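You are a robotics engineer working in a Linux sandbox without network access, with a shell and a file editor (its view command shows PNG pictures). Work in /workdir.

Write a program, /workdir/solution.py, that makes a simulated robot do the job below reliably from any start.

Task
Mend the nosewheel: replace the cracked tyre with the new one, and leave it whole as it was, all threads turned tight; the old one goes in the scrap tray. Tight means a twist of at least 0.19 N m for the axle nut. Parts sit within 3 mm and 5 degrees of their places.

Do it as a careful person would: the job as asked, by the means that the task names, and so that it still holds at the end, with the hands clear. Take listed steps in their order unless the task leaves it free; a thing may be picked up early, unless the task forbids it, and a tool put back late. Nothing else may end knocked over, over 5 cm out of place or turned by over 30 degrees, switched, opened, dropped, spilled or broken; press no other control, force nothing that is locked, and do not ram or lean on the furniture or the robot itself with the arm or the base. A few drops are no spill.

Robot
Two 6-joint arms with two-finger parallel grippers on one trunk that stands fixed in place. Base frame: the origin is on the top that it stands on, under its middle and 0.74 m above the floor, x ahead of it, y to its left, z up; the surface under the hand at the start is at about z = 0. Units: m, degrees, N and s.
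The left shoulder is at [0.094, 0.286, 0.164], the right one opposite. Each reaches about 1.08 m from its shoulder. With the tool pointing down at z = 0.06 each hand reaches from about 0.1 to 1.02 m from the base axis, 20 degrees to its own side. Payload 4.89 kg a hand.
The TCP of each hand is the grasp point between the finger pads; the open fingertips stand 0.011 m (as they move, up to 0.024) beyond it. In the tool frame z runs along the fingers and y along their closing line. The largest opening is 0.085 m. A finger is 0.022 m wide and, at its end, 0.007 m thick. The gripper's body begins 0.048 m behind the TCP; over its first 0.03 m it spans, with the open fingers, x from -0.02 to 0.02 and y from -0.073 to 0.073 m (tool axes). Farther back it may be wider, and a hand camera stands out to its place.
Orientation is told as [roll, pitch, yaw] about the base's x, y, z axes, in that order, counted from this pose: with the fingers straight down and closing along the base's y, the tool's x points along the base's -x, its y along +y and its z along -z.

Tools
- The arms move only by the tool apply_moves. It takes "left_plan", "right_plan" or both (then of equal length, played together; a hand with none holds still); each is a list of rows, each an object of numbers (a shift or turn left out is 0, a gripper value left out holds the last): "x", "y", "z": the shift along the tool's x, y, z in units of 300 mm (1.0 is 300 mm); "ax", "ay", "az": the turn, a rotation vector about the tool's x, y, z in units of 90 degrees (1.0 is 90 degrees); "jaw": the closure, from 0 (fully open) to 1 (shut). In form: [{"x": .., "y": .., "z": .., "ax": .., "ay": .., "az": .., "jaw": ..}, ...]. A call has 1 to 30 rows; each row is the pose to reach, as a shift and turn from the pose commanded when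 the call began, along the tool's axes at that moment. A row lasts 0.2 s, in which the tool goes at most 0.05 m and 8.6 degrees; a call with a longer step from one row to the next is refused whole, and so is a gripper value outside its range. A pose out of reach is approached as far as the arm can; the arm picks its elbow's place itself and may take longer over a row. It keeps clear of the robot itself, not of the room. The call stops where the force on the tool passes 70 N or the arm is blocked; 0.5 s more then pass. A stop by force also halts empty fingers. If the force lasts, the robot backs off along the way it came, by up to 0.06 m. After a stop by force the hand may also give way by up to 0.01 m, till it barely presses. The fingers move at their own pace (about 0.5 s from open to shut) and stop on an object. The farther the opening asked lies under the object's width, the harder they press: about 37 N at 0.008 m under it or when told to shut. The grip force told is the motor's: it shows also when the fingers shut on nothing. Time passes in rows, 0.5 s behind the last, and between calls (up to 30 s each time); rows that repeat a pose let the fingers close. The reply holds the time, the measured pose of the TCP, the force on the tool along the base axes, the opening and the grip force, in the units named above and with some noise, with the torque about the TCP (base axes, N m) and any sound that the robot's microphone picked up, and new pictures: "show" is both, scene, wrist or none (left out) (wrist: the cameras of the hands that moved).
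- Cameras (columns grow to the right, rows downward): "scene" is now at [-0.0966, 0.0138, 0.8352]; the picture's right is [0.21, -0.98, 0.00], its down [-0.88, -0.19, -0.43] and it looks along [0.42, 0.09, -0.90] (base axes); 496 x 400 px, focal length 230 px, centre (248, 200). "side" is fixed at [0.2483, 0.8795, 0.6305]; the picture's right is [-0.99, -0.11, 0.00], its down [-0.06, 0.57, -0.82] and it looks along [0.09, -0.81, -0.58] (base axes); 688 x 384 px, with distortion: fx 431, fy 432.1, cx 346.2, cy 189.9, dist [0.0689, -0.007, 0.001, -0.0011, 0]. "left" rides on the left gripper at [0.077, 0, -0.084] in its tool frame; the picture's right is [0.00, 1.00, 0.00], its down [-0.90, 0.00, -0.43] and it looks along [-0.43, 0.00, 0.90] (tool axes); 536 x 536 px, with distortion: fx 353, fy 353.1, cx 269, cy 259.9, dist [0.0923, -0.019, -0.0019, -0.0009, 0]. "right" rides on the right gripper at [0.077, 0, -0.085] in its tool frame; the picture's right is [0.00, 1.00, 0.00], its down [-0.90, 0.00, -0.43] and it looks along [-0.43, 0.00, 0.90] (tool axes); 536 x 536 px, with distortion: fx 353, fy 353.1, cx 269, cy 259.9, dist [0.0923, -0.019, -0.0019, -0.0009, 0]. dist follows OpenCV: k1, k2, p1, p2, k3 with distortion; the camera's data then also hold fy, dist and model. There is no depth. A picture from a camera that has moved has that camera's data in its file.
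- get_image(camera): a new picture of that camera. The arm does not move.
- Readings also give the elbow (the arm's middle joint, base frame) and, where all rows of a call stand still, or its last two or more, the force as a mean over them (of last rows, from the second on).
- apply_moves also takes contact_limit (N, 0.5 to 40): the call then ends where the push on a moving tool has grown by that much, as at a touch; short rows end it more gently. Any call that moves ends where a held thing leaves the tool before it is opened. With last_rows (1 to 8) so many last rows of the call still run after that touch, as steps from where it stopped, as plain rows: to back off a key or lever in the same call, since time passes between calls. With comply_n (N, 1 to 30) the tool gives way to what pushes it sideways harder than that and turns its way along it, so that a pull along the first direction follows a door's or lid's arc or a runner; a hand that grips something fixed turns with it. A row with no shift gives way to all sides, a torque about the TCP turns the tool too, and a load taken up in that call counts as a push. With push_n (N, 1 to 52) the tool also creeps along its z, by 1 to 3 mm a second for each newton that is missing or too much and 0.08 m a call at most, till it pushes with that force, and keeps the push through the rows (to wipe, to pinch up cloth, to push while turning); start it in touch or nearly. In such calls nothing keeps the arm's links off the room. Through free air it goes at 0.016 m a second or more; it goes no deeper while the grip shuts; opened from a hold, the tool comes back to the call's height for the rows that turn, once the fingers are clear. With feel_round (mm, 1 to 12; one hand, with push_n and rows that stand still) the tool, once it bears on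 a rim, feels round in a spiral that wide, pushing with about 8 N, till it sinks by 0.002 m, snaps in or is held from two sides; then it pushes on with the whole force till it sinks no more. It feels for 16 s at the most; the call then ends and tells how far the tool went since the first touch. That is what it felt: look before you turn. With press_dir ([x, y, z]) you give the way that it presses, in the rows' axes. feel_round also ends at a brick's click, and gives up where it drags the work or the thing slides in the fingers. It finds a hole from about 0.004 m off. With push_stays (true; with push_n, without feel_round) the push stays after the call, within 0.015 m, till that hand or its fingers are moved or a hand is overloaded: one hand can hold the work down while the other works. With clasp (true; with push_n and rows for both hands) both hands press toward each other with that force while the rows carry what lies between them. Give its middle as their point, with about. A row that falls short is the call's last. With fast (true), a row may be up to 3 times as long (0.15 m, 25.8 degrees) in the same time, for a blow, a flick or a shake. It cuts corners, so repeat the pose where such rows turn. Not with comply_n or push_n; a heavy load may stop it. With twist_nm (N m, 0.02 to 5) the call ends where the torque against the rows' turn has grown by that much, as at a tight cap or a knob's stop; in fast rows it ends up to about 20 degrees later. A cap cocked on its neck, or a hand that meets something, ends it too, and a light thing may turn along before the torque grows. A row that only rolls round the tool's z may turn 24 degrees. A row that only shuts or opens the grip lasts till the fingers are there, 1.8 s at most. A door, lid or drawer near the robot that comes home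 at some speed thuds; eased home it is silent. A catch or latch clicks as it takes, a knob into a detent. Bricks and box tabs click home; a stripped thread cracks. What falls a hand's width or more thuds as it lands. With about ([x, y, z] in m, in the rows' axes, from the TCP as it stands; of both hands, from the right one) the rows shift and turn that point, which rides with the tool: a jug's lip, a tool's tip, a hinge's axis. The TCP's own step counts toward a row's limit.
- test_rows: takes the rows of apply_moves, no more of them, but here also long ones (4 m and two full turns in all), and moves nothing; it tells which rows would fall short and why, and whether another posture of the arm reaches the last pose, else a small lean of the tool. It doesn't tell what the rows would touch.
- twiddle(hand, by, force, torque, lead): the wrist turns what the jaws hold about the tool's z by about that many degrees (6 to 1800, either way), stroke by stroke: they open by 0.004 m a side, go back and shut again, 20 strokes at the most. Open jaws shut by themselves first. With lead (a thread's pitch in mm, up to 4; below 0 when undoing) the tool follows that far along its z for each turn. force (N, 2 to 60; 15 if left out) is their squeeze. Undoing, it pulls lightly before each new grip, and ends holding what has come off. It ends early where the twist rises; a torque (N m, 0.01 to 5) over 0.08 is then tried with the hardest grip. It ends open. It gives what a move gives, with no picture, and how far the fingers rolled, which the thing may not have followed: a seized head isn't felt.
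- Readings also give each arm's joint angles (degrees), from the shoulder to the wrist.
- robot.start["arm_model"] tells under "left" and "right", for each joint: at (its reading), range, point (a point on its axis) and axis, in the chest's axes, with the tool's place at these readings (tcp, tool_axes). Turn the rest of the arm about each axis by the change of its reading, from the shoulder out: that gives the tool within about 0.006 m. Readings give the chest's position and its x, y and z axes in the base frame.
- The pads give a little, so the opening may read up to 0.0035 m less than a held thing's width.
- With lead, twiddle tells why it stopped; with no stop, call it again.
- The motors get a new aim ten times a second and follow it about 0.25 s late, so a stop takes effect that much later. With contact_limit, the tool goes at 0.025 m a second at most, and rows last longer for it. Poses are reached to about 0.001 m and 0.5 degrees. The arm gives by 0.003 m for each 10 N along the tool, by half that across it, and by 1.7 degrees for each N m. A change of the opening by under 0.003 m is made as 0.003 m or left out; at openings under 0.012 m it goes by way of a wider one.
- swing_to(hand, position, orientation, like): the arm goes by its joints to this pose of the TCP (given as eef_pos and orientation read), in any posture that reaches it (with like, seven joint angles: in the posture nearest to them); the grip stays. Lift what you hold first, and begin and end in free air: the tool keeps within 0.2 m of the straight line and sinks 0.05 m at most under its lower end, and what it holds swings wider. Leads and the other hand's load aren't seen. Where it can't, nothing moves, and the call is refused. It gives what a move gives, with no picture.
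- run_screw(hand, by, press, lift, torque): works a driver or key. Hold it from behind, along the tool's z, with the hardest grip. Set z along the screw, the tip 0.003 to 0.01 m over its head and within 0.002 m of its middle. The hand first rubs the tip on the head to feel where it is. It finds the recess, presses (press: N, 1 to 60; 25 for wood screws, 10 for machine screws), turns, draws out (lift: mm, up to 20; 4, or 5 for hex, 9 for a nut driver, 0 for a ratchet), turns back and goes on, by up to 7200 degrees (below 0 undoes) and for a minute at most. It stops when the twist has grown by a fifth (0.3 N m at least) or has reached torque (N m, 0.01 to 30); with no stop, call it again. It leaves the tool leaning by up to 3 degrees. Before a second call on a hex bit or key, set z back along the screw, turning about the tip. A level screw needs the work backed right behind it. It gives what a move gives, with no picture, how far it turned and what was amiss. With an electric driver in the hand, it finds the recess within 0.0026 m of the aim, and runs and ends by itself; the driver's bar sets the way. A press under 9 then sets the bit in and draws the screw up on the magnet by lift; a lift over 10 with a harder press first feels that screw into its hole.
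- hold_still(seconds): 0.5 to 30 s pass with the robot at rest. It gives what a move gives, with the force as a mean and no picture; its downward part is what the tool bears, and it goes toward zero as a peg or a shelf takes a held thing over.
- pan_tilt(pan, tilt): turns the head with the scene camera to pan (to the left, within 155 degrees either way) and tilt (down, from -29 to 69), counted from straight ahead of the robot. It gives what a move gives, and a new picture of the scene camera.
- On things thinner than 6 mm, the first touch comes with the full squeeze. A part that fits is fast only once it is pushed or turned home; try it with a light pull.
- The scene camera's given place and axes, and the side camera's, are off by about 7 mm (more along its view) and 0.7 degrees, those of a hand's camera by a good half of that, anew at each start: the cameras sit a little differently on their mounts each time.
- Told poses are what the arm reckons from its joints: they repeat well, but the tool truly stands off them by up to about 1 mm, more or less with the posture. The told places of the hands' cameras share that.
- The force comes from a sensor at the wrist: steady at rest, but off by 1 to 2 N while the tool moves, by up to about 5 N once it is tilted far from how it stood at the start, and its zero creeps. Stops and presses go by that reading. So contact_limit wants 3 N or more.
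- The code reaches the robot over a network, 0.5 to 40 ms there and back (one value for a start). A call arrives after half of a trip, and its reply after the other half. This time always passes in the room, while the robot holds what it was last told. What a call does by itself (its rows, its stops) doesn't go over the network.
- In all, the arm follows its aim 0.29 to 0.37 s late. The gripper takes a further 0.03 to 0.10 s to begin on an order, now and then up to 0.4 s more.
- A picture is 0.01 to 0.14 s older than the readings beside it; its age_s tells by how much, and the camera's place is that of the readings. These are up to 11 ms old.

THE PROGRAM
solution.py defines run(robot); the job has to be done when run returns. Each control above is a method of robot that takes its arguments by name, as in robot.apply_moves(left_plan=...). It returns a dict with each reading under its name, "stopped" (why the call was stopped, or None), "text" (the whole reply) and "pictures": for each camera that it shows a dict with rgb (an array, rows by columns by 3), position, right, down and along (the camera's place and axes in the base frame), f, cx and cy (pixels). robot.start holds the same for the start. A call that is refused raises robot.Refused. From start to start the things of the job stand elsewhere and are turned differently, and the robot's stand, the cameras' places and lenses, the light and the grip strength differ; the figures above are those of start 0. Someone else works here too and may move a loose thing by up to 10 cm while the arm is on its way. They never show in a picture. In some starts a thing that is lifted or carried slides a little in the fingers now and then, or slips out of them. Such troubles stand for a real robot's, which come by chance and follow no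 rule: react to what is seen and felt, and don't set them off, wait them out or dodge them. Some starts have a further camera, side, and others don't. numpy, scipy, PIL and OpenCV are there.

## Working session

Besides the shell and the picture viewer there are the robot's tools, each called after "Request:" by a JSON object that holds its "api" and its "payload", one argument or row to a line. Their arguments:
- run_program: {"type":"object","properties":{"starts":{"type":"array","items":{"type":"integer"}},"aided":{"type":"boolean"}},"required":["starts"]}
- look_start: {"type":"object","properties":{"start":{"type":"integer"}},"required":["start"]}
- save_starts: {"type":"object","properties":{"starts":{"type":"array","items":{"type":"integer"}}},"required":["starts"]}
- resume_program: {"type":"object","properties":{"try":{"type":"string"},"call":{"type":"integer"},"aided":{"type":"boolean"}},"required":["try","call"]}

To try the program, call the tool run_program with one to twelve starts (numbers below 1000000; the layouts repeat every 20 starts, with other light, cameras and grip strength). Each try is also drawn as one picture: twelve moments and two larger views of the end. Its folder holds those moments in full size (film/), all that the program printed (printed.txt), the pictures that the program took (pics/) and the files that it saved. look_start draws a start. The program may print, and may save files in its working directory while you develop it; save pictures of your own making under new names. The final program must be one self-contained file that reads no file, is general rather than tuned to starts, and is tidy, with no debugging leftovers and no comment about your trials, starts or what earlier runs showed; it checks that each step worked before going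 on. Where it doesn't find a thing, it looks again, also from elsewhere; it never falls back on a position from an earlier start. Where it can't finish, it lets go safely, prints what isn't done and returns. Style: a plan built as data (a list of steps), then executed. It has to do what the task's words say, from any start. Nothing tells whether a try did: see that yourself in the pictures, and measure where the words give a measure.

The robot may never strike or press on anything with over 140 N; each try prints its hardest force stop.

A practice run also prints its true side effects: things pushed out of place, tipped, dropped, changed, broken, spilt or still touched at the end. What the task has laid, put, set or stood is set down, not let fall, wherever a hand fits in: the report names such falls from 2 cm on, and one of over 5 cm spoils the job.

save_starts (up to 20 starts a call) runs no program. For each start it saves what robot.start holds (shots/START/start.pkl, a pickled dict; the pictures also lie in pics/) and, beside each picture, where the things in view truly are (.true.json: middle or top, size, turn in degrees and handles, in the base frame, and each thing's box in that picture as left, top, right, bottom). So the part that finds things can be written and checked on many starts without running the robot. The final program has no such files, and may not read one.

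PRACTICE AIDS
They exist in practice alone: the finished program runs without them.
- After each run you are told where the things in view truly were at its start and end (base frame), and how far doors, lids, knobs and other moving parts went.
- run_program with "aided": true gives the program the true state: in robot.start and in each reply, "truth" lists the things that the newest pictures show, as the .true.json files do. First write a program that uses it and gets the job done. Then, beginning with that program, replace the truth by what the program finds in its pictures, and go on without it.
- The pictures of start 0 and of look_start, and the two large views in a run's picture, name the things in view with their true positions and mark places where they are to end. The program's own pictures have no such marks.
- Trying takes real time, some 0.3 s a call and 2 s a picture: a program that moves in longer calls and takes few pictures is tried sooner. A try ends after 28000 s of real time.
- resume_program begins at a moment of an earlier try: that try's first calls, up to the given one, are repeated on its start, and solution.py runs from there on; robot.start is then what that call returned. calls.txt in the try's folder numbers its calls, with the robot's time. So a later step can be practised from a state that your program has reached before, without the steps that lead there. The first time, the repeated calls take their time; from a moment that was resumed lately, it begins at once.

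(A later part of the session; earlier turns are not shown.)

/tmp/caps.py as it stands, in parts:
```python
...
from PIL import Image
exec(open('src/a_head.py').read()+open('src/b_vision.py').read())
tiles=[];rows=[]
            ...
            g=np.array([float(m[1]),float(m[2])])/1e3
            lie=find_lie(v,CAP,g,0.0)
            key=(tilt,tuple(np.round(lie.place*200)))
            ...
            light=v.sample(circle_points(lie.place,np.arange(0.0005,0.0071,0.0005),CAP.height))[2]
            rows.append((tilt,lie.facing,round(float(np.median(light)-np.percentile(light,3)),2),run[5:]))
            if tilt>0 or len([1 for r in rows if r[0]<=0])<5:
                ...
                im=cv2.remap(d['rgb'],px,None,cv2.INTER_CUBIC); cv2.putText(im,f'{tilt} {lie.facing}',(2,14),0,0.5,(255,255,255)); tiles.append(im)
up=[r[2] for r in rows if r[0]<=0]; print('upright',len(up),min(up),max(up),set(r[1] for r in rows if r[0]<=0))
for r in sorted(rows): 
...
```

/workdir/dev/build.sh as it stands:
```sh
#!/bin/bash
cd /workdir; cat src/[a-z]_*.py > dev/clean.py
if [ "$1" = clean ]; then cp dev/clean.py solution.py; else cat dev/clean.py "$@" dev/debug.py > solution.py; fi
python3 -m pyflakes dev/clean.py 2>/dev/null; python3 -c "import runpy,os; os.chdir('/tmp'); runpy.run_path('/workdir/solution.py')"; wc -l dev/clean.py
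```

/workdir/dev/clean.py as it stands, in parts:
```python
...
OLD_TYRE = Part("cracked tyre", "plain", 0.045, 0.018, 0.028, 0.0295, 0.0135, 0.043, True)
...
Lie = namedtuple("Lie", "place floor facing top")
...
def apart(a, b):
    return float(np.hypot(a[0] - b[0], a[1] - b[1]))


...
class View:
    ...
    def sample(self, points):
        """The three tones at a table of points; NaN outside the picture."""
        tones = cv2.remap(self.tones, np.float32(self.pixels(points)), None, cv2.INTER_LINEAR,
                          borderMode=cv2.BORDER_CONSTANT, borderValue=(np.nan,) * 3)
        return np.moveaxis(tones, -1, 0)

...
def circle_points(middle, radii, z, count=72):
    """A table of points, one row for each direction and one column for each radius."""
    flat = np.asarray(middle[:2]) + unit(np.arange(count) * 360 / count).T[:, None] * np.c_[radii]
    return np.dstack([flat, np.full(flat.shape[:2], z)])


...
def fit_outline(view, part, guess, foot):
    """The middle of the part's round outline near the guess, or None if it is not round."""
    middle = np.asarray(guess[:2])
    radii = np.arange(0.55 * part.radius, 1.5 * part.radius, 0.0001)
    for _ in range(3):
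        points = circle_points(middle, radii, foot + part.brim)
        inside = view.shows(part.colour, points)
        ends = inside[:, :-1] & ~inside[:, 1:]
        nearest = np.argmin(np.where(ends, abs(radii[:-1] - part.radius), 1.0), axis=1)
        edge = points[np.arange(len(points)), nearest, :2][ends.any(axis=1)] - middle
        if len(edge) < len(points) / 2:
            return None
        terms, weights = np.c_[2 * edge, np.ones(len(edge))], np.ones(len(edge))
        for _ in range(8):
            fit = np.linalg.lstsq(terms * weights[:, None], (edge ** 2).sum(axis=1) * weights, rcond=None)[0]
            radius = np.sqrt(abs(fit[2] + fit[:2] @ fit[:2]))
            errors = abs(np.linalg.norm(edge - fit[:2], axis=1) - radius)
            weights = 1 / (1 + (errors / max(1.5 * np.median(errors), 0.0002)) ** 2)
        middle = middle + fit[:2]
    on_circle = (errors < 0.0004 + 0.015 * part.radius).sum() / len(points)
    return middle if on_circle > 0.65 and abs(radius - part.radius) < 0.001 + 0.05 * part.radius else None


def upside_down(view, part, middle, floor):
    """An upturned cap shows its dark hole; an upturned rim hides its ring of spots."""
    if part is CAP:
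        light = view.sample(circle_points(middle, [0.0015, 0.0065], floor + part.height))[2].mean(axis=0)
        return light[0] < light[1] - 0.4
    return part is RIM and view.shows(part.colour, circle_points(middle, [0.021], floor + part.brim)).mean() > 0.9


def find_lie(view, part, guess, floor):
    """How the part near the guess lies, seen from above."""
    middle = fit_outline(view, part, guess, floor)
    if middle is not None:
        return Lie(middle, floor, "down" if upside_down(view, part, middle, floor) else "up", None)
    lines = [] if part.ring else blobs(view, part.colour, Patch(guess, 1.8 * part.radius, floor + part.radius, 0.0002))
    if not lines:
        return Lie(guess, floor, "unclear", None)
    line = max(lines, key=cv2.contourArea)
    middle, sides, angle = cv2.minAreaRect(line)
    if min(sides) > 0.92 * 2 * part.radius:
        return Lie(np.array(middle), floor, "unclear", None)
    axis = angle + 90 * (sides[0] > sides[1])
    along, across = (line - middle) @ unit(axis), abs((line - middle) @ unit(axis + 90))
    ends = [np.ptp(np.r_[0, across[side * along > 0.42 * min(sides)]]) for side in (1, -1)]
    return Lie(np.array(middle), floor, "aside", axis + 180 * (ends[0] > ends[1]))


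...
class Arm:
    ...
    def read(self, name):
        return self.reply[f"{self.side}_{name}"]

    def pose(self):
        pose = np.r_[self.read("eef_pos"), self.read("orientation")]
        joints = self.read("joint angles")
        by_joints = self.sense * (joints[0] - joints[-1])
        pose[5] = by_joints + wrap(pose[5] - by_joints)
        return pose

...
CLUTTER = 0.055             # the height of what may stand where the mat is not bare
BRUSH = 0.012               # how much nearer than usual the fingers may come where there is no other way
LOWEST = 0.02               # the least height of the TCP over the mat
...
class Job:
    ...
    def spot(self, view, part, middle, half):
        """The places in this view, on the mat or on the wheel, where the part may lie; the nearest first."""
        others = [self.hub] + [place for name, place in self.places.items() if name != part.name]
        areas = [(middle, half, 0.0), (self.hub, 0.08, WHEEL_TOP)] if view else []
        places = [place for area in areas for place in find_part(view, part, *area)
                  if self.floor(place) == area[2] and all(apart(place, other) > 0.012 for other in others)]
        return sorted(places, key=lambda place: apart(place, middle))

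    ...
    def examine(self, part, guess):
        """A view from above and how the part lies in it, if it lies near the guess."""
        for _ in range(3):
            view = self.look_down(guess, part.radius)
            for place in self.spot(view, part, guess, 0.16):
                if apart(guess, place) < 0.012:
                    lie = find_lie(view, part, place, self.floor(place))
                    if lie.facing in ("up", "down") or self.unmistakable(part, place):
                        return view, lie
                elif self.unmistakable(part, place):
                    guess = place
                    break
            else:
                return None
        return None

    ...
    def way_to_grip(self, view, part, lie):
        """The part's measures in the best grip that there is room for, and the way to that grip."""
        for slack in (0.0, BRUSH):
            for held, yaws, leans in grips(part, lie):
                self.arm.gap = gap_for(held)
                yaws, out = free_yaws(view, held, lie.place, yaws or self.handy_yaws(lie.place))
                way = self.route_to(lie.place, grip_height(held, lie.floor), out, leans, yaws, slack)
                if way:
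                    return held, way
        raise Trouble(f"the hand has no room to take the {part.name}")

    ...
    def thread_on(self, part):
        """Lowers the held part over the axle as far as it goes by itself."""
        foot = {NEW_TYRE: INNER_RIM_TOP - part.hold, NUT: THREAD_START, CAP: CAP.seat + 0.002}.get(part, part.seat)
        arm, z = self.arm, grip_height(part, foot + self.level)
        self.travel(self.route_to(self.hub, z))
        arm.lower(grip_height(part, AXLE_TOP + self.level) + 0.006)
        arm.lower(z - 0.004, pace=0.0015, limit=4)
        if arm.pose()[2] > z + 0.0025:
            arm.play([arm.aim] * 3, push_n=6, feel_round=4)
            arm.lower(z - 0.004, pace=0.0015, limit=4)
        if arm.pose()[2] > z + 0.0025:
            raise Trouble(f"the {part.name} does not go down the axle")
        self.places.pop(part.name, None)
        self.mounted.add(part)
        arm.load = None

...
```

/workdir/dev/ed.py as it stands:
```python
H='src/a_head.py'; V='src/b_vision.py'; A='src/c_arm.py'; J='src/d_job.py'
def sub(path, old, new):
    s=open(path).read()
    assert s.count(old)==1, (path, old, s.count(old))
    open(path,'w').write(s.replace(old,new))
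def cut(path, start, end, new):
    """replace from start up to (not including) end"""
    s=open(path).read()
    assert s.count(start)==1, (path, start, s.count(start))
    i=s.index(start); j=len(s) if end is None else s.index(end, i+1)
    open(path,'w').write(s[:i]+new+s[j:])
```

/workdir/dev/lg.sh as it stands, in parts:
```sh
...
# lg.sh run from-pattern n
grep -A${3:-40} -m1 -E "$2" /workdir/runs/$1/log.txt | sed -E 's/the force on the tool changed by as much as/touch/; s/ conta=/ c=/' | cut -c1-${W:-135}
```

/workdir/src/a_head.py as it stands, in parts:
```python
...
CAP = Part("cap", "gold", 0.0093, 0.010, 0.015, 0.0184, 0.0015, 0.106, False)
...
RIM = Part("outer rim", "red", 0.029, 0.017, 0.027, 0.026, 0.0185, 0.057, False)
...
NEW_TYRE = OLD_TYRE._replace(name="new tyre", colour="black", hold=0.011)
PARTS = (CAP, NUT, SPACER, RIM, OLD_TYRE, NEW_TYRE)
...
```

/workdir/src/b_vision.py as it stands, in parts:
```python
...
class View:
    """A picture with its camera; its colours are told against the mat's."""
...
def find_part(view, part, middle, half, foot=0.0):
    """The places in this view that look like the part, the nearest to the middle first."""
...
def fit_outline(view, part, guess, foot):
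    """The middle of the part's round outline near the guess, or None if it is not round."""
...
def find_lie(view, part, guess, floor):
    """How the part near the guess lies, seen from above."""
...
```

View /workdir/m1.png

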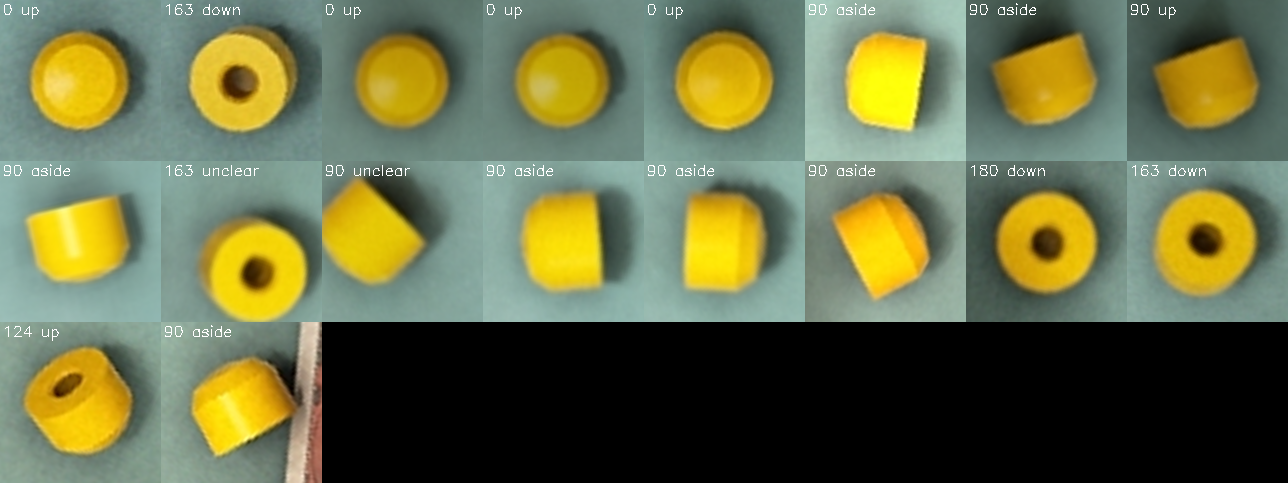

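```bash
cd /workdir; python3 - <<'EOF'
s=open('/tmp/caps.py').read()
s=s.replace("exec(open('src/a_head.py').read()+open('src/b_vision.py').read())","exec(open('src/a_head.py').read()+open('src/b_vision.py').read().replace('    return middle if on_circle','    globals()[\"OC\"]=round(on_circle,2)\\n    return middle if on_circle'))")
s=s.replace("            lie=find_lie(v,CAP,g,0.0)","            c=find_part(v,CAP,g,0.03); g=c[0] if c else g; OC=-1\n            lie=find_lie(v,CAP,g,0.0)")
s=s.replace("run[5:]))","run[5:],OC))")
s=s.replace("up=[r[2]","print(sorted(float(r[4]) for r in rows if r[0]<=0)[:8], sorted(r[2] for r in rows if r[0]<=0)[-5:])\nup=[r[2]")
exec(s)
EOF
```

```text
[1.0, 1.0, 1.0, 1.0, 1.0, 1.0, 1.0, 1.0] [0.17, 0.17, 0.19, 0.2, 0.22]
upright 54 0.11 0.22 {'up'}
(90, 'aside', 0.16, '024_start65', np.float64(0.62))
(90, 'aside', 0.17, '024_start62', np.float64(0.6))
(90, 'aside', 0.18, '024_start62', np.float64(0.57))
(90, 'aside', 0.19, '022_start56', np.float64(0.56))
(90, 'aside', 0.27, '024_start65', np.float64(0.6))
(90, 'aside', 0.29, '027_start92', np.float64(0.56))
(90, 'aside', 0.36, '027_start96', np.float64(0.58))
(90, 'unclear', 0.15, '024_start65', np.float64(0.58))
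(90, 'up', 0.24, '024_start62', np.float64(0.67))
(124, 'up', 0.76, '027_start96', np.float64(0.72))
(163, 'down', 1.11, '022_start40', np.float64(0.79))
(163, 'down', 1.39, '024_start65', np.float64(0.94))
(163, 'down', 1.64, '027_start94', np.float64(0.76))
(180, 'down', 1.25, '027_start94', np.float64(1.0))
```

```bash
cd /workdir; cat > /tmp/oc.py <<'EOF'
import glob,json,re,sys,os,collections
from PIL import Image
exec(open('src/a_head.py').read()+open('src/b_vision.py').read().replace('    return middle if on_circle','    globals()["OC"]=round(float(on_circle),2)\n    return middle if on_circle'))
P={p.name:p for p in PARTS}; R=collections.defaultdict(list)
for run in sorted(glob.glob('runs/02[347]_*')):
    L=open(run+'/log.txt').read().split('\n')
    allp=sorted([f for f in glob.glob(run+'/pics/*.png') if not os.path.basename(f).startswith('000')], key=lambda f:int(os.path.basename(f).split('_')[0]))
    def view(n):
        f=allp[n-1]; d=json.load(open(f[:-3]+'json')); d['rgb']=np.array(Image.open(f).convert('RGB')); return View(d)
    n=0; ctx=''
    for i,l in enumerate(L):
        m=re.search(r'PIC (\d+)',l)
        if m: n=int(m[1])
        if l.startswith('<find_wheel'): hub=np.array([float(x) for x in re.findall(r'[-\d.]+',l)])/1e3
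        if m and 4<=n<=7 and n<=len(allp):
            v=view(n); c=find_part(v,RIM,hub,0.07,RIM.seat); OC=-1
            if c: fit_outline(v,RIM,c[0],RIM.seat); R['rim on wheel'].append(OC); hub=c[0]
        if m and L[i-2].startswith('>foot_on_axle  new') and n<=len(allp):
            OC=-1; 
            if fit_outline(view(n),NEW_TYRE,hub,NEW_TYRE.seat) is not None: R['tyre on wheel'].append(OC)
        m=re.match(r'>find_lie +([a-z ]+?) \[(\S+) (\S+)\]',l)
        if m and n<=len(allp) and m[1]!='cap':
            v=view(n); p=P[m[1]]; g=np.array([float(m[2]),float(m[3])])/1e3; c=find_part(v,p,g,0.03+p.radius); g=c[0] if c else g; OC=-1
            lie=find_lie(v,p,g,0.0); R[p.name+' '+lie.facing].append(OC)
for k,v in R.items(): print(k,len(v),sorted(v)[:6],max(v))
EOF
python3 /tmp/oc.py
```

```text
rim on wheel 144 [1.0, 1.0, 1.0, 1.0, 1.0, 1.0] 1.0
nut up 46 [0.96, 0.99, 1.0, 1.0, 1.0, 1.0] 1.0
new tyre up 41 [0.89, 0.92, 0.92, 0.92, 0.93, 0.93] 1.0
tyre on wheel 41 [0.93, 0.93, 0.93, 0.94, 0.94, 0.94] 1.0
outer rim up 48 [1.0, 1.0, 1.0, 1.0, 1.0, 1.0] 1.0
spacer up 53 [1.0, 1.0, 1.0, 1.0, 1.0, 1.0] 1.0
cracked tyre up 1 [1.0] 1.0
cracked tyre unclear 5 [0.28, 0.39, 0.44, 0.47, 0.47] 0.47
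nut aside 5 [-1, -1, 0.17, 0.17, 0.18] 0.18
outer rim down 1 [1.0] 1.0
```

```bash
cd /workdir; python3 - <<'EOF'
exec(open('dev/ed.py').read())
sub(V,"on_circle > 0.65 and","on_circle > 0.78 and")
sub(V,'''        light = view.sample(circle_points(middle, [0.0015, 0.0065], floor + part.height))[2].mean(axis=0)
        return light[0] < light[1] - 0.4
''','''        light = view.sample(circle_points(middle, np.linspace(0.0005, 0.006, 12), floor + part.brim))[2]
        return np.percentile(light, 3) < np.median(light) - 0.5
''')
sub(V,'''    if middle is not None:
        return Lie(middle, floor, "down" if upside_down(view, part, middle, floor) else "up", None)
''','''    place = guess if middle is None else middle
    if upside_down(view, part, place, floor):
        return Lie(place, floor, "down", None)
    if middle is not None:
        return Lie(place, floor, "up", None)
''')
sub(J,'''        others = [self.hub] + [place for name, place in self.places.items() if name != part.name]
''','''        tyres = [tyre.name for tyre in (OLD_TYRE, NEW_TYRE) if part.ring and tyre is not part]
        others = [self.hub] + [place for name, place in self.places.items() if name in tyres]
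''')
sub(J,'''if lie.facing in ("up", "down") or self.unmistakable''','''if lie.facing == "up" or self.unmistakable''')
sub(J,'''        if arm.pose()[2] > z + 0.0025:
            raise Trouble''','''        if arm.pose()[2] > z + 0.0025 or apart(arm.pose(), self.hub) > 0.005:
            raise Trouble''')
sub(J,"BRUSH = 0.012               # how much nearer than usual the fingers may come where there is no other way","SLACKS = (0, 0.012, 0.024)  # how much nearer than usual the fingers may come to things, for want of a better way")
sub(J,"for slack in (0.0, BRUSH):","for slack in SLACKS:")
s=open('/tmp/caps.py').read()
s=s.replace("            lie=find_lie(v,CAP,g,0.0)","            c=find_part(v,CAP,g,0.03); g=c[0] if c else g\n            lie=find_lie(v,CAP,g,0.0)")
exec(s)
EOF
python3 /tmp/oc.py
```

```text
upright 54 0.11 0.22 {'up'}
(90, 'aside', 0.15, '024_start62')
(90, 'aside', 0.16, '024_start65')
(90, 'aside', 0.17, '024_start62')
(90, 'aside', 0.18, '024_start62')
(90, 'aside', 0.19, '022_start56')
(90, 'aside', 0.27, '024_start65')
(90, 'aside', 0.29, '027_start92')
(90, 'aside', 0.36, '027_start96')
(90, 'unclear', 0.15, '024_start65')
(124, 'down', 0.74, '027_start96')
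(163, 'down', 1.11, '022_start40')
(163, 'down', 1.39, '024_start65')
(163, 'down', 1.66, '027_start94')
(180, 'down', 1.25, '027_start94')
rim on wheel 144 [1.0, 1.0, 1.0, 1.0, 1.0, 1.0] 1.0
nut up 46 [0.96, 0.99, 1.0, 1.0, 1.0, 1.0] 1.0
new tyre up 41 [0.89, 0.92, 0.92, 0.92, 0.93, 0.93] 1.0
tyre on wheel 41 [0.93, 0.93, 0.93, 0.94, 0.94, 0.94] 1.0
outer rim up 48 [1.0, 1.0, 1.0, 1.0, 1.0, 1.0] 1.0
spacer up 53 [1.0, 1.0, 1.0, 1.0, 1.0, 1.0] 1.0
cracked tyre up 1 [1.0] 1.0
cracked tyre unclear 5 [0.28, 0.39, 0.44, 0.47, 0.47] 0.47
nut aside 5 [-1, -1, 0.17, 0.17, 0.18] 0.18
outer rim down 1 [1.0] 1.0
```

```bash
cd /workdir; grep -h -A4 ">foot_on_axle  cracked" runs/0*/log.txt | grep -E "foot_on|PIC" | cut -c1-200 | head; sed -e 's/if c: fit_outline(v,RIM,c\[0\],RIM.seat); R\[.rim on wheel.\].append(OC); hub=c\[0\]/if c: fit_outline(v,OLD_TYRE,c[0],OLD_TYRE.seat); R["old on wheel"].append(OC); hub=c[0]/' /tmp/oc.py > /tmp/oc2.py; python3 /tmp/oc2.py | head -1
```

```text
>foot_on_axle  cracked tyre
<foot_on_axle 0.0430
>foot_on_axle  cracked tyre
<foot_on_axle 0.0430
>foot_on_axle  cracked tyre
<foot_on_axle 0.0430
>foot_on_axle  cracked tyre
<foot_on_axle 0.0430
>foot_on_axle  cracked tyre
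   #241 PIC 18 inner rim[140 130 49]t0 tyre[141 267 14]t0 outer rim[294 105 14]t0 axle spacer[239 235 5]t0 axle nut[250 165 5]t0 axle cap[235 65 8]t0 cracked tyre[240 -21 14]t0 scrap tray[173 -221 15]
old on wheel 144 [0.78, 0.81, 0.81, 0.81, 0.82, 0.83] 0.94
```

```bash
cd /workdir; python3 - <<'EOF'
exec(open('dev/ed.py').read())
sub(V,"on_circle > 0.78 and","on_circle > 0.7 and")
EOF
dev/build.sh dev/x_drop.py
```

```text
1136 dev/clean.py
```

Request:
{"api": "run_program", "payload": {
  "starts": [98,116,110,115,118,136,105,109,117,112,104,100],
  "aided": true
}}

```text
start 98: the program ran to its end; ended at 830 s after 568 calls; force stops 0; side effects: none; picture: runs/028_start98/film.png
truly, at the start (base frame, m): tyre middle [0.226, 0.245, 0.014], turned 68.0 degrees; outer rim middle [0.19, 0.08, 0.07], turned -90.0 degrees; axle nut middle [0.19, 0.08, 0.099], turned -90.0 degrees; axle cap middle [0.19, 0.08, 0.113], turned -90.0 degrees; cracked tyre middle [0.19, 0.08, 0.057], turned -90.0 degrees; scrap tray top [0.22, -0.27, 0.004], turned -90.0 degrees; leaflet middle [0.468, 0.099, 0.133], turned -110.0 degrees; stubby screwdriver middle [0.64, -0.56, 0.017], turned -110.0 degrees
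truly, at the end (base frame, m): tyre middle [0.189, 0.079, 0.057], turned 64.0 degrees; outer rim middle [0.19, 0.08, 0.07], turned -87.0 degrees; axle nut middle [0.19, 0.08, 0.099], turned 127.0 degrees; axle cap middle [0.19, 0.08, 0.113], turned 20.0 degrees; cracked tyre middle [0.22, -0.272, 0.018], turned -10.0 degrees; scrap tray top [0.224, -0.27, 0.004], turned -90.0 degrees; scrap tray middle [0.224, -0.27, 0.015], turned -90.0 degrees
While trying to pull the cap off: DROP.
While trying to unscrew the nut: DROP.
While trying to lift the spacer off: DROP.
While trying to lift the spacer off: stopped in row 14 (right hand): the held thing left the tool; the commanded pose is now the measured one.
While trying to fit the new tyre: DROP.
While trying to fit the outer rim: DROP.
The nosewheel is mended.

start 116: the program ran to its end; ended at 524 s after 521 calls; force stops 0; side effects: none; picture: runs/028_start116/film.png
truly, at the start (base frame, m): tyre middle [0.243, 0.104, 0.014], turned -54.0 degrees; outer rim middle [0.14, 0.23, 0.07], turned -90.0 degrees; axle spacer middle [0.14, 0.23, 0.089], turned -90.0 degrees; axle nut middle [0.14, 0.23, 0.099], turned -90.0 degrees; axle cap middle [0.14, 0.23, 0.113], turned -90.0 degrees; cracked tyre middle [0.14, 0.23, 0.057], turned -90.0 degrees; scrap tray top [0.17, -0.12, 0.004], turned -90.0 degrees; leaflet middle [0.453, 0.142, 0.133], turned -85.0 degrees
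truly, at the end (base frame, m): tyre middle [0.243, 0.104, 0.014], turned -54.0 degrees; outer rim middle [0.14, 0.23, 0.071], turned -90.0 degrees; axle spacer middle [0.166, 0.223, 0.013], turned -90.0 degrees; axle nut middle [0.236, 0.296, 0.005], turned -13.0 degrees; axle cap middle [0.255, 0.231, 0.008], turned -84.0 degrees; cracked tyre middle [0.14, 0.23, 0.057], turned -90.0 degrees; scrap tray top [0.17, -0.12, 0.004], turned -90.0 degrees
While trying to unscrew the nut: DROP.
While trying to lift the spacer off: DROP.
While trying to lift the spacer off: the spacer is not in sight.
While trying to lift the spacer off: the spacer is not in sight.
While trying to lift the spacer off: the spacer is not in sight.
While trying to lift the spacer off: the spacer is not in sight.
While trying to lift the spacer off: the spacer is not in sight.
Not done: lift the spacer off; lift the outer rim off; put the cracked tyre into the tray; fit the new tyre; fit the outer rim; fit the spacer; screw the nut on tight; press the cap on

start 110: the program ran to its end; ended at 778 s after 507 calls; force stops 0; side effects: none; picture: runs/028_start110/film.png
truly, at the start (base frame, m): tyre middle [0.477, 0.29, 0.014], turned 143.0 degrees; outer rim middle [0.24, 0.18, 0.07], turned -90.0 degrees; axle nut middle [0.24, 0.18, 0.099], turned -90.0 degrees; axle cap middle [0.24, 0.18, 0.113], turned -90.0 degrees; cracked tyre middle [0.24, 0.18, 0.057], turned -90.0 degrees; scrap tray top [0.27, -0.17, 0.004], turned -90.0 degrees; leaflet middle [0.526, -0.025, 0.133], turned -75.0 degrees; scrap tray middle [0.27, -0.17, 0.015], turned -90.0 degrees; duct tape middle [0.69, 0.63, 0.024], turned -78.0 degrees
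truly, at the end (base frame, m): tyre middle [0.24, 0.18, 0.057], turned -8.0 degrees; outer rim middle [0.24, 0.18, 0.07], turned -115.0 degrees; axle nut middle [0.24, 0.18, 0.099], turned -17.0 degrees; axle cap middle [0.24, 0.18, 0.113], turned -79.0 degrees; cracked tyre middle [0.269, -0.17, 0.018], turned -95.0 degrees; scrap tray top [0.27, -0.17, 0.004], turned -90.0 degrees; scrap tray middle [0.27, -0.17, 0.015], turned -90.0 degrees
While trying to pull the cap off: DROP.
While trying to fit the new tyre: DROP.
While trying to fit the outer rim: DROP.
While trying to fit the spacer: DROP.
While trying to screw the nut on tight: DROP.
The nosewheel is mended.

start 115: the program ran to its end; ended at 734 s after 496 calls; force stops 0; side effects: none; picture: runs/028_start115/film.png
truly, at the start (base frame, m): tyre middle [0.274, 0.384, 0.014], turned 25.0 degrees; outer rim middle [0.24, 0.18, 0.07], turned -90.0 degrees; axle nut middle [0.24, 0.18, 0.099], turned -90.0 degrees; axle cap middle [0.24, 0.18, 0.113], turned -90.0 degrees; cracked tyre middle [0.24, 0.18, 0.057], turned -90.0 degrees; scrap tray top [0.27, -0.17, 0.004], turned -90.0 degrees; leaflet middle [0.561, 0.046, 0.133], turned -93.0 degrees; duct tape middle [0.69, 0.63, 0.024], turned -78.0 degrees
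truly, at the end (base frame, m): tyre middle [0.24, 0.18, 0.057], turned 31.0 degrees; outer rim middle [0.24, 0.18, 0.07], turned -60.0 degrees; axle nut middle [0.24, 0.18, 0.099], turned -14.0 degrees; axle cap middle [0.24, 0.18, 0.113], turned -96.0 degrees; cracked tyre middle [0.272, -0.171, 0.018], turned -95.0 degrees; scrap tray top [0.27, -0.17, 0.004], turned -90.0 degrees; scrap tray middle [0.27, -0.17, 0.015], turned -90.0 degrees
While trying to pull the cap off: DROP.
While trying to lift the outer rim off: DROP.
While trying to fit the new tyre: the new tyre is not in the hand.
While trying to fit the new tyre: DROP.
While trying to fit the spacer: DROP.
While trying to screw the nut on tight: DROP.
The nosewheel is mended.

start 118: the program ran to its end; ended at 778 s after 529 calls; force stops 0; side effects: none; picture: runs/028_start118/film.png
truly, at the start (base frame, m): tyre middle [0.226, 0.245, 0.014], turned 68.0 degrees; outer rim middle [0.19, 0.08, 0.07], turned -90.0 degrees; axle spacer middle [0.19, 0.08, 0.089], turned -90.0 degrees; axle nut middle [0.19, 0.08, 0.099], turned -90.0 degrees; axle cap middle [0.19, 0.08, 0.113], turned -90.0 degrees; cracked tyre middle [0.19, 0.08, 0.057], turned -90.0 degrees; scrap tray top [0.22, -0.27, 0.004], turned -90.0 degrees; leaflet middle [0.468, 0.099, 0.133], turned -110.0 degrees
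truly, at the end (base frame, m): tyre middle [0.19, 0.08, 0.057], turned 64.0 degrees; outer rim middle [0.19, 0.08, 0.07], turned -134.0 degrees; axle spacer middle [0.19, 0.08, 0.089], turned 101.0 degrees; axle nut middle [0.19, 0.08, 0.099], turned -61.0 degrees; axle cap middle [0.19, 0.08, 0.113], turned -16.0 degrees; cracked tyre middle [0.222, -0.271, 0.018], turned -40.0 degrees; scrap tray top [0.223, -0.271, 0.004], turned -90.0 degrees; scrap tray middle [0.223, -0.271, 0.015], turned -90.0 degrees
While trying to lift the spacer off: DROP.
While trying to lift the outer rim off: DROP.
While trying to fit the new tyre: DROP.
While trying to screw the nut on tight: DROP.
While trying to press the cap on: DROP.
The nosewheel is mended.

start 136: the program ran to its end; ended at 743 s after 491 calls; force stops 0; side effects: none; picture: runs/028_start136/film.png
truly, at the start (base frame, m): tyre middle [0.243, 0.104, 0.014], turned -54.0 degrees; outer rim middle [0.14, 0.23, 0.07], turned -90.0 degrees; axle nut middle [0.14, 0.23, 0.099], turned -90.0 degrees; axle cap middle [0.14, 0.23, 0.113], turned -90.0 degrees; cracked tyre middle [0.14, 0.23, 0.057], turned -90.0 degrees; scrap tray top [0.17, -0.12, 0.004], turned -90.0 degrees; leaflet middle [0.453, 0.142, 0.133], turned -85.0 degrees; scrap tray middle [0.17, -0.12, 0.015], turned -90.0 degrees
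truly, at the end (base frame, m): tyre middle [0.14, 0.23, 0.057], turned -54.0 degrees; outer rim middle [0.14, 0.23, 0.07], turned -90.0 degrees; axle nut middle [0.14, 0.23, 0.099], turned -18.0 degrees; axle cap middle [0.14, 0.23, 0.113], turned -85.0 degrees; cracked tyre middle [0.173, -0.112, 0.018], turned -145.0 degrees; scrap tray top [0.166, -0.112, 0.004], turned -90.0 degrees
While trying to pull the cap off: DROP.
While trying to lift the outer rim off: DROP.
While trying to fit the new tyre: DROP.
While trying to fit the spacer: DROP.
While trying to screw the nut on tight: DROP.
The nosewheel is mended.

start 105: the program ran to its end; ended at 980 s after 651 calls; force stops 0; side effects: none; picture: runs/028_start105/film.png
truly, at the start (base frame, m): tyre middle [0.112, 0.262, 0.014], turned 124.0 degrees; outer rim middle [0.24, 0.23, 0.07], turned -90.0 degrees; axle spacer middle [0.24, 0.23, 0.089], turned -90.0 degrees; axle nut middle [0.24, 0.23, 0.099], turned -90.0 degrees; axle cap middle [0.24, 0.23, 0.113], turned -90.0 degrees; cracked tyre middle [0.24, 0.23, 0.057], turned -90.0 degrees; scrap tray top [0.27, -0.12, 0.004], turned -90.0 degrees; leaflet middle [0.511, 0.25, 0.133], turned -93.0 degrees; duct tape middle [0.69, 0.68, 0.024], turned -78.0 degrees
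truly, at the end (base frame, m): tyre middle [0.24, 0.23, 0.057], turned 127.0 degrees; outer rim middle [0.24, 0.23, 0.07], turned -168.0 degrees; axle spacer middle [0.24, 0.23, 0.089], turned -129.0 degrees; axle nut middle [0.24, 0.23, 0.099], turned 106.0 degrees; axle cap middle [0.24, 0.23, 0.113], turned 119.0 degrees; cracked tyre middle [0.27, -0.12, 0.018], turned -88.0 degrees; scrap tray top [0.27, -0.12, 0.004], turned -90.0 degrees; scrap tray middle [0.27, -0.12, 0.015], turned -90.0 degrees
While trying to pull the cap off: DROP.
While trying to pull the cap off: stopped in row 12 (right hand): the held thing left the tool; the commanded pose is now the measured one.
While trying to lift the spacer off: DROP.
While trying to put the cracked tyre into the tray: DROP.
While trying to fit the outer rim: DROP.
While trying to screw the nut on tight: stopped in row 3 (right hand): the held thing left the tool; the commanded pose is now the measured one.
While trying to screw the nut on tight: DROP.
The nosewheel is mended.

start 109: the program ran to its end; ended at 802 s after 544 calls; force stops 0; side effects: none; picture: runs/028_start109/film.png
truly, at the start (base frame, m): tyre middle [0.372, 0.411, 0.014], turned -157.0 degrees; outer rim middle [0.19, 0.23, 0.07], turned -90.0 degrees; axle spacer middle [0.19, 0.23, 0.089], turned -90.0 degrees; axle nut middle [0.19, 0.23, 0.099], turned -90.0 degrees; axle cap middle [0.19, 0.23, 0.113], turned -90.0 degrees; cracked tyre middle [0.19, 0.23, 0.057], turned -90.0 degrees; scrap tray top [0.22, -0.12, 0.004], turned -90.0 degrees; leaflet middle [0.478, 0.018, 0.133], turned -92.0 degrees; duct tape middle [0.64, 0.68, 0.024], turned -78.0 degrees
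truly, at the end (base frame, m): tyre middle [0.191, 0.23, 0.057], turned -151.0 degrees; outer rim middle [0.19, 0.23, 0.07], turned -161.0 degrees; axle spacer middle [0.19, 0.23, 0.089], turned -24.0 degrees; axle nut middle [0.19, 0.23, 0.099], turned -69.0 degrees; axle cap middle [0.19, 0.23, 0.113], turned -94.0 degrees; cracked tyre middle [0.221, -0.118, 0.018], turned -52.0 degrees; scrap tray top [0.22, -0.12, 0.004], turned -90.0 degrees
While trying to lift the outer rim off: DROP.
While trying to put the cracked tyre into the tray: DROP.
While trying to put the cracked tyre into the tray: the cracked tyre is not in the hand.
While trying to fit the spacer: DROP.
While trying to screw the nut on tight: DROP.
While trying to press the cap on: DROP.
The nosewheel is mended.

start 117: the program ran to its end; ended at 794 s after 553 calls; force stops 0; side effects: none; picture: runs/028_start117/film.png
truly, at the start (base frame, m): tyre middle [0.214, 0.463, 0.014], turned -74.0 degrees; outer rim middle [0.24, 0.23, 0.07], turned -90.0 degrees; axle spacer middle [0.24, 0.23, 0.089], turned -90.0 degrees; axle nut middle [0.24, 0.23, 0.099], turned -90.0 degrees; axle cap middle [0.24, 0.23, 0.113], turned -90.0 degrees; cracked tyre middle [0.24, 0.23, 0.057], turned -90.0 degrees; scrap tray top [0.27, -0.12, 0.004], turned -90.0 degrees; leaflet middle [0.505, 0.193, 0.133], turned -106.0 degrees; duct tape middle [0.69, 0.68, 0.024], turned -78.0 degrees; scrap tray middle [0.27, -0.12, 0.015], turned -90.0 degrees
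truly, at the end (base frame, m): 
While trying to unscrew the nut: DROP.
While trying to lift the spacer off: DROP.
While trying to lift the outer rim off: DROP.
While trying to put the cracked tyre into the tray: DROP.
While trying to press the cap on: DROP.
The nosewheel is mended.

start 112: the program ran to its end; ended at 830 s after 572 calls; force stops 0; side effects: none; picture: runs/028_start112/film.png
truly, at the start (base frame, m): tyre middle [0.141, 0.267, 0.014], turned 50.0 degrees; outer rim middle [0.14, 0.13, 0.07], turned -90.0 degrees; axle nut middle [0.14, 0.13, 0.099], turned -90.0 degrees; axle cap middle [0.14, 0.13, 0.113], turned -90.0 degrees; cracked tyre middle [0.14, 0.13, 0.057], turned -90.0 degrees; scrap tray top [0.17, -0.22, 0.004], turned -90.0 degrees; duct tape middle [0.59, 0.58, 0.024], turned -78.0 degrees; leaflet middle [0.451, 0.125, 0.133], turned -93.0 degrees
truly, at the end (base frame, m): tyre middle [0.14, 0.13, 0.057], turned 45.0 degrees; outer rim middle [0.14, 0.13, 0.07], turned -173.0 degrees; axle nut middle [0.14, 0.13, 0.099], turned -12.0 degrees; axle cap middle [0.14, 0.13, 0.113], turned -85.0 degrees; cracked tyre middle [0.173, -0.221, 0.018], turned -13.0 degrees; scrap tray top [0.173, -0.221, 0.004], turned -90.0 degrees; scrap tray middle [0.173, -0.221, 0.015], turned -90.0 degrees
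While trying to lift the spacer off: DROP.
While trying to lift the outer rim off: DROP.
While trying to put the cracked tyre into the tray: DROP.
While trying to screw the nut on tight: DROP.
While trying to press the cap on: DROP.
The nosewheel is mended.

start 104: the program ran to its end; ended at 740 s after 511 calls; force stops 0; side effects: none; picture: runs/028_start104/film.png
truly, at the start (base frame, m): tyre middle [0.292, 0.189, 0.014], turned 9.0 degrees; outer rim middle [0.19, 0.13, 0.07], turned -90.0 degrees; axle spacer middle [0.19, 0.13, 0.089], turned -90.0 degrees; axle nut middle [0.19, 0.13, 0.099], turned -90.0 degrees; axle cap middle [0.19, 0.13, 0.113], turned -90.0 degrees; cracked tyre middle [0.19, 0.13, 0.057], turned -90.0 degrees; scrap tray top [0.22, -0.22, 0.004], turned -90.0 degrees; leaflet middle [0.517, -0.069, 0.133], turned -81.0 degrees; duct tape middle [0.64, 0.58, 0.024], turned -78.0 degrees
truly, at the end (base frame, m): tyre middle [0.19, 0.13, 0.057], turned 5.0 degrees; outer rim middle [0.19, 0.13, 0.07], turned -28.0 degrees; axle spacer middle [0.19, 0.13, 0.089], turned -62.0 degrees; axle nut middle [0.19, 0.13, 0.099], turned -111.0 degrees; axle cap middle [0.19, 0.13, 0.113], turned -149.0 degrees; cracked tyre middle [0.222, -0.221, 0.018], turned -88.0 degrees; scrap tray top [0.22, -0.22, 0.004], turned -90.0 degrees; scrap tray middle [0.22, -0.22, 0.015], turned -90.0 degrees; leaflet middle [0.517, -0.069, 0.133], turned -81.0 degrees
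While trying to lift the outer rim off: DROP.
While trying to fit the new tyre: DROP.
While trying to fit the spacer: DROP.
While trying to screw the nut on tight: DROP.
While trying to press the cap on: DROP.
The nosewheel is mended.

start 100: the program ran to its end; ended at 385 s after 275 calls; force stops 0; side effects: gear worn was dropped, not set down; picture: runs/028_start100/film.png
truly, at the start (base frame, m): tyre middle [0.316, 0.383, 0.014], turned 31.0 degrees; outer rim middle [0.24, 0.18, 0.07], turned -90.0 degrees; axle spacer middle [0.24, 0.18, 0.089], turned -90.0 degrees; axle nut middle [0.24, 0.18, 0.099], turned -90.0 degrees; axle cap middle [0.24, 0.18, 0.113], turned -90.0 degrees; cracked tyre middle [0.24, 0.18, 0.057], turned -90.0 degrees; scrap tray top [0.27, -0.17, 0.004], turned -90.0 degrees; leaflet middle [0.589, 0.102, 0.133], turned -108.0 degrees; duct tape middle [0.69, 0.63, 0.024], turned -78.0 degrees; scrap tray middle [0.27, -0.17, 0.015], turned -90.0 degrees
truly, at the end (base frame, m): inner rim middle [0.24, 0.18, 0.049], turned -90.0 degrees; tyre middle [0.316, 0.383, 0.014], turned 31.0 degrees; outer rim middle [0.34, 0.245, 0.014], turned 146.0 degrees; axle nut middle [0.355, 0.18, 0.005], turned -14.0 degrees; axle cap middle [0.335, 0.115, 0.008], turned -88.0 degrees; cracked tyre middle [0.257, -0.127, 0.034], turned 105.0 degrees; scrap tray top [0.271, -0.176, 0.004], turned -89.0 degrees; scrap tray middle [0.271, -0.176, 0.015], turned -89.0 degrees
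While trying to pull the cap off: DROP.
While trying to put the cracked tyre into the tray: DROP.
While trying to put the cracked tyre into the tray: the fingers met something above the cracked tyre.
While trying to put the cracked tyre into the tray: the fingers met something above the cracked tyre.
While trying to put the cracked tyre into the tray: the fingers met something above the cracked tyre.
While trying to put the cracked tyre into the tray: the fingers met something above the cracked tyre.
While trying to put the cracked tyre into the tray: the fingers met something above the cracked tyre.
Not done: put the cracked tyre into the tray; fit the new tyre; fit the outer rim; fit the spacer; screw the nut on tight; press the cap on
```

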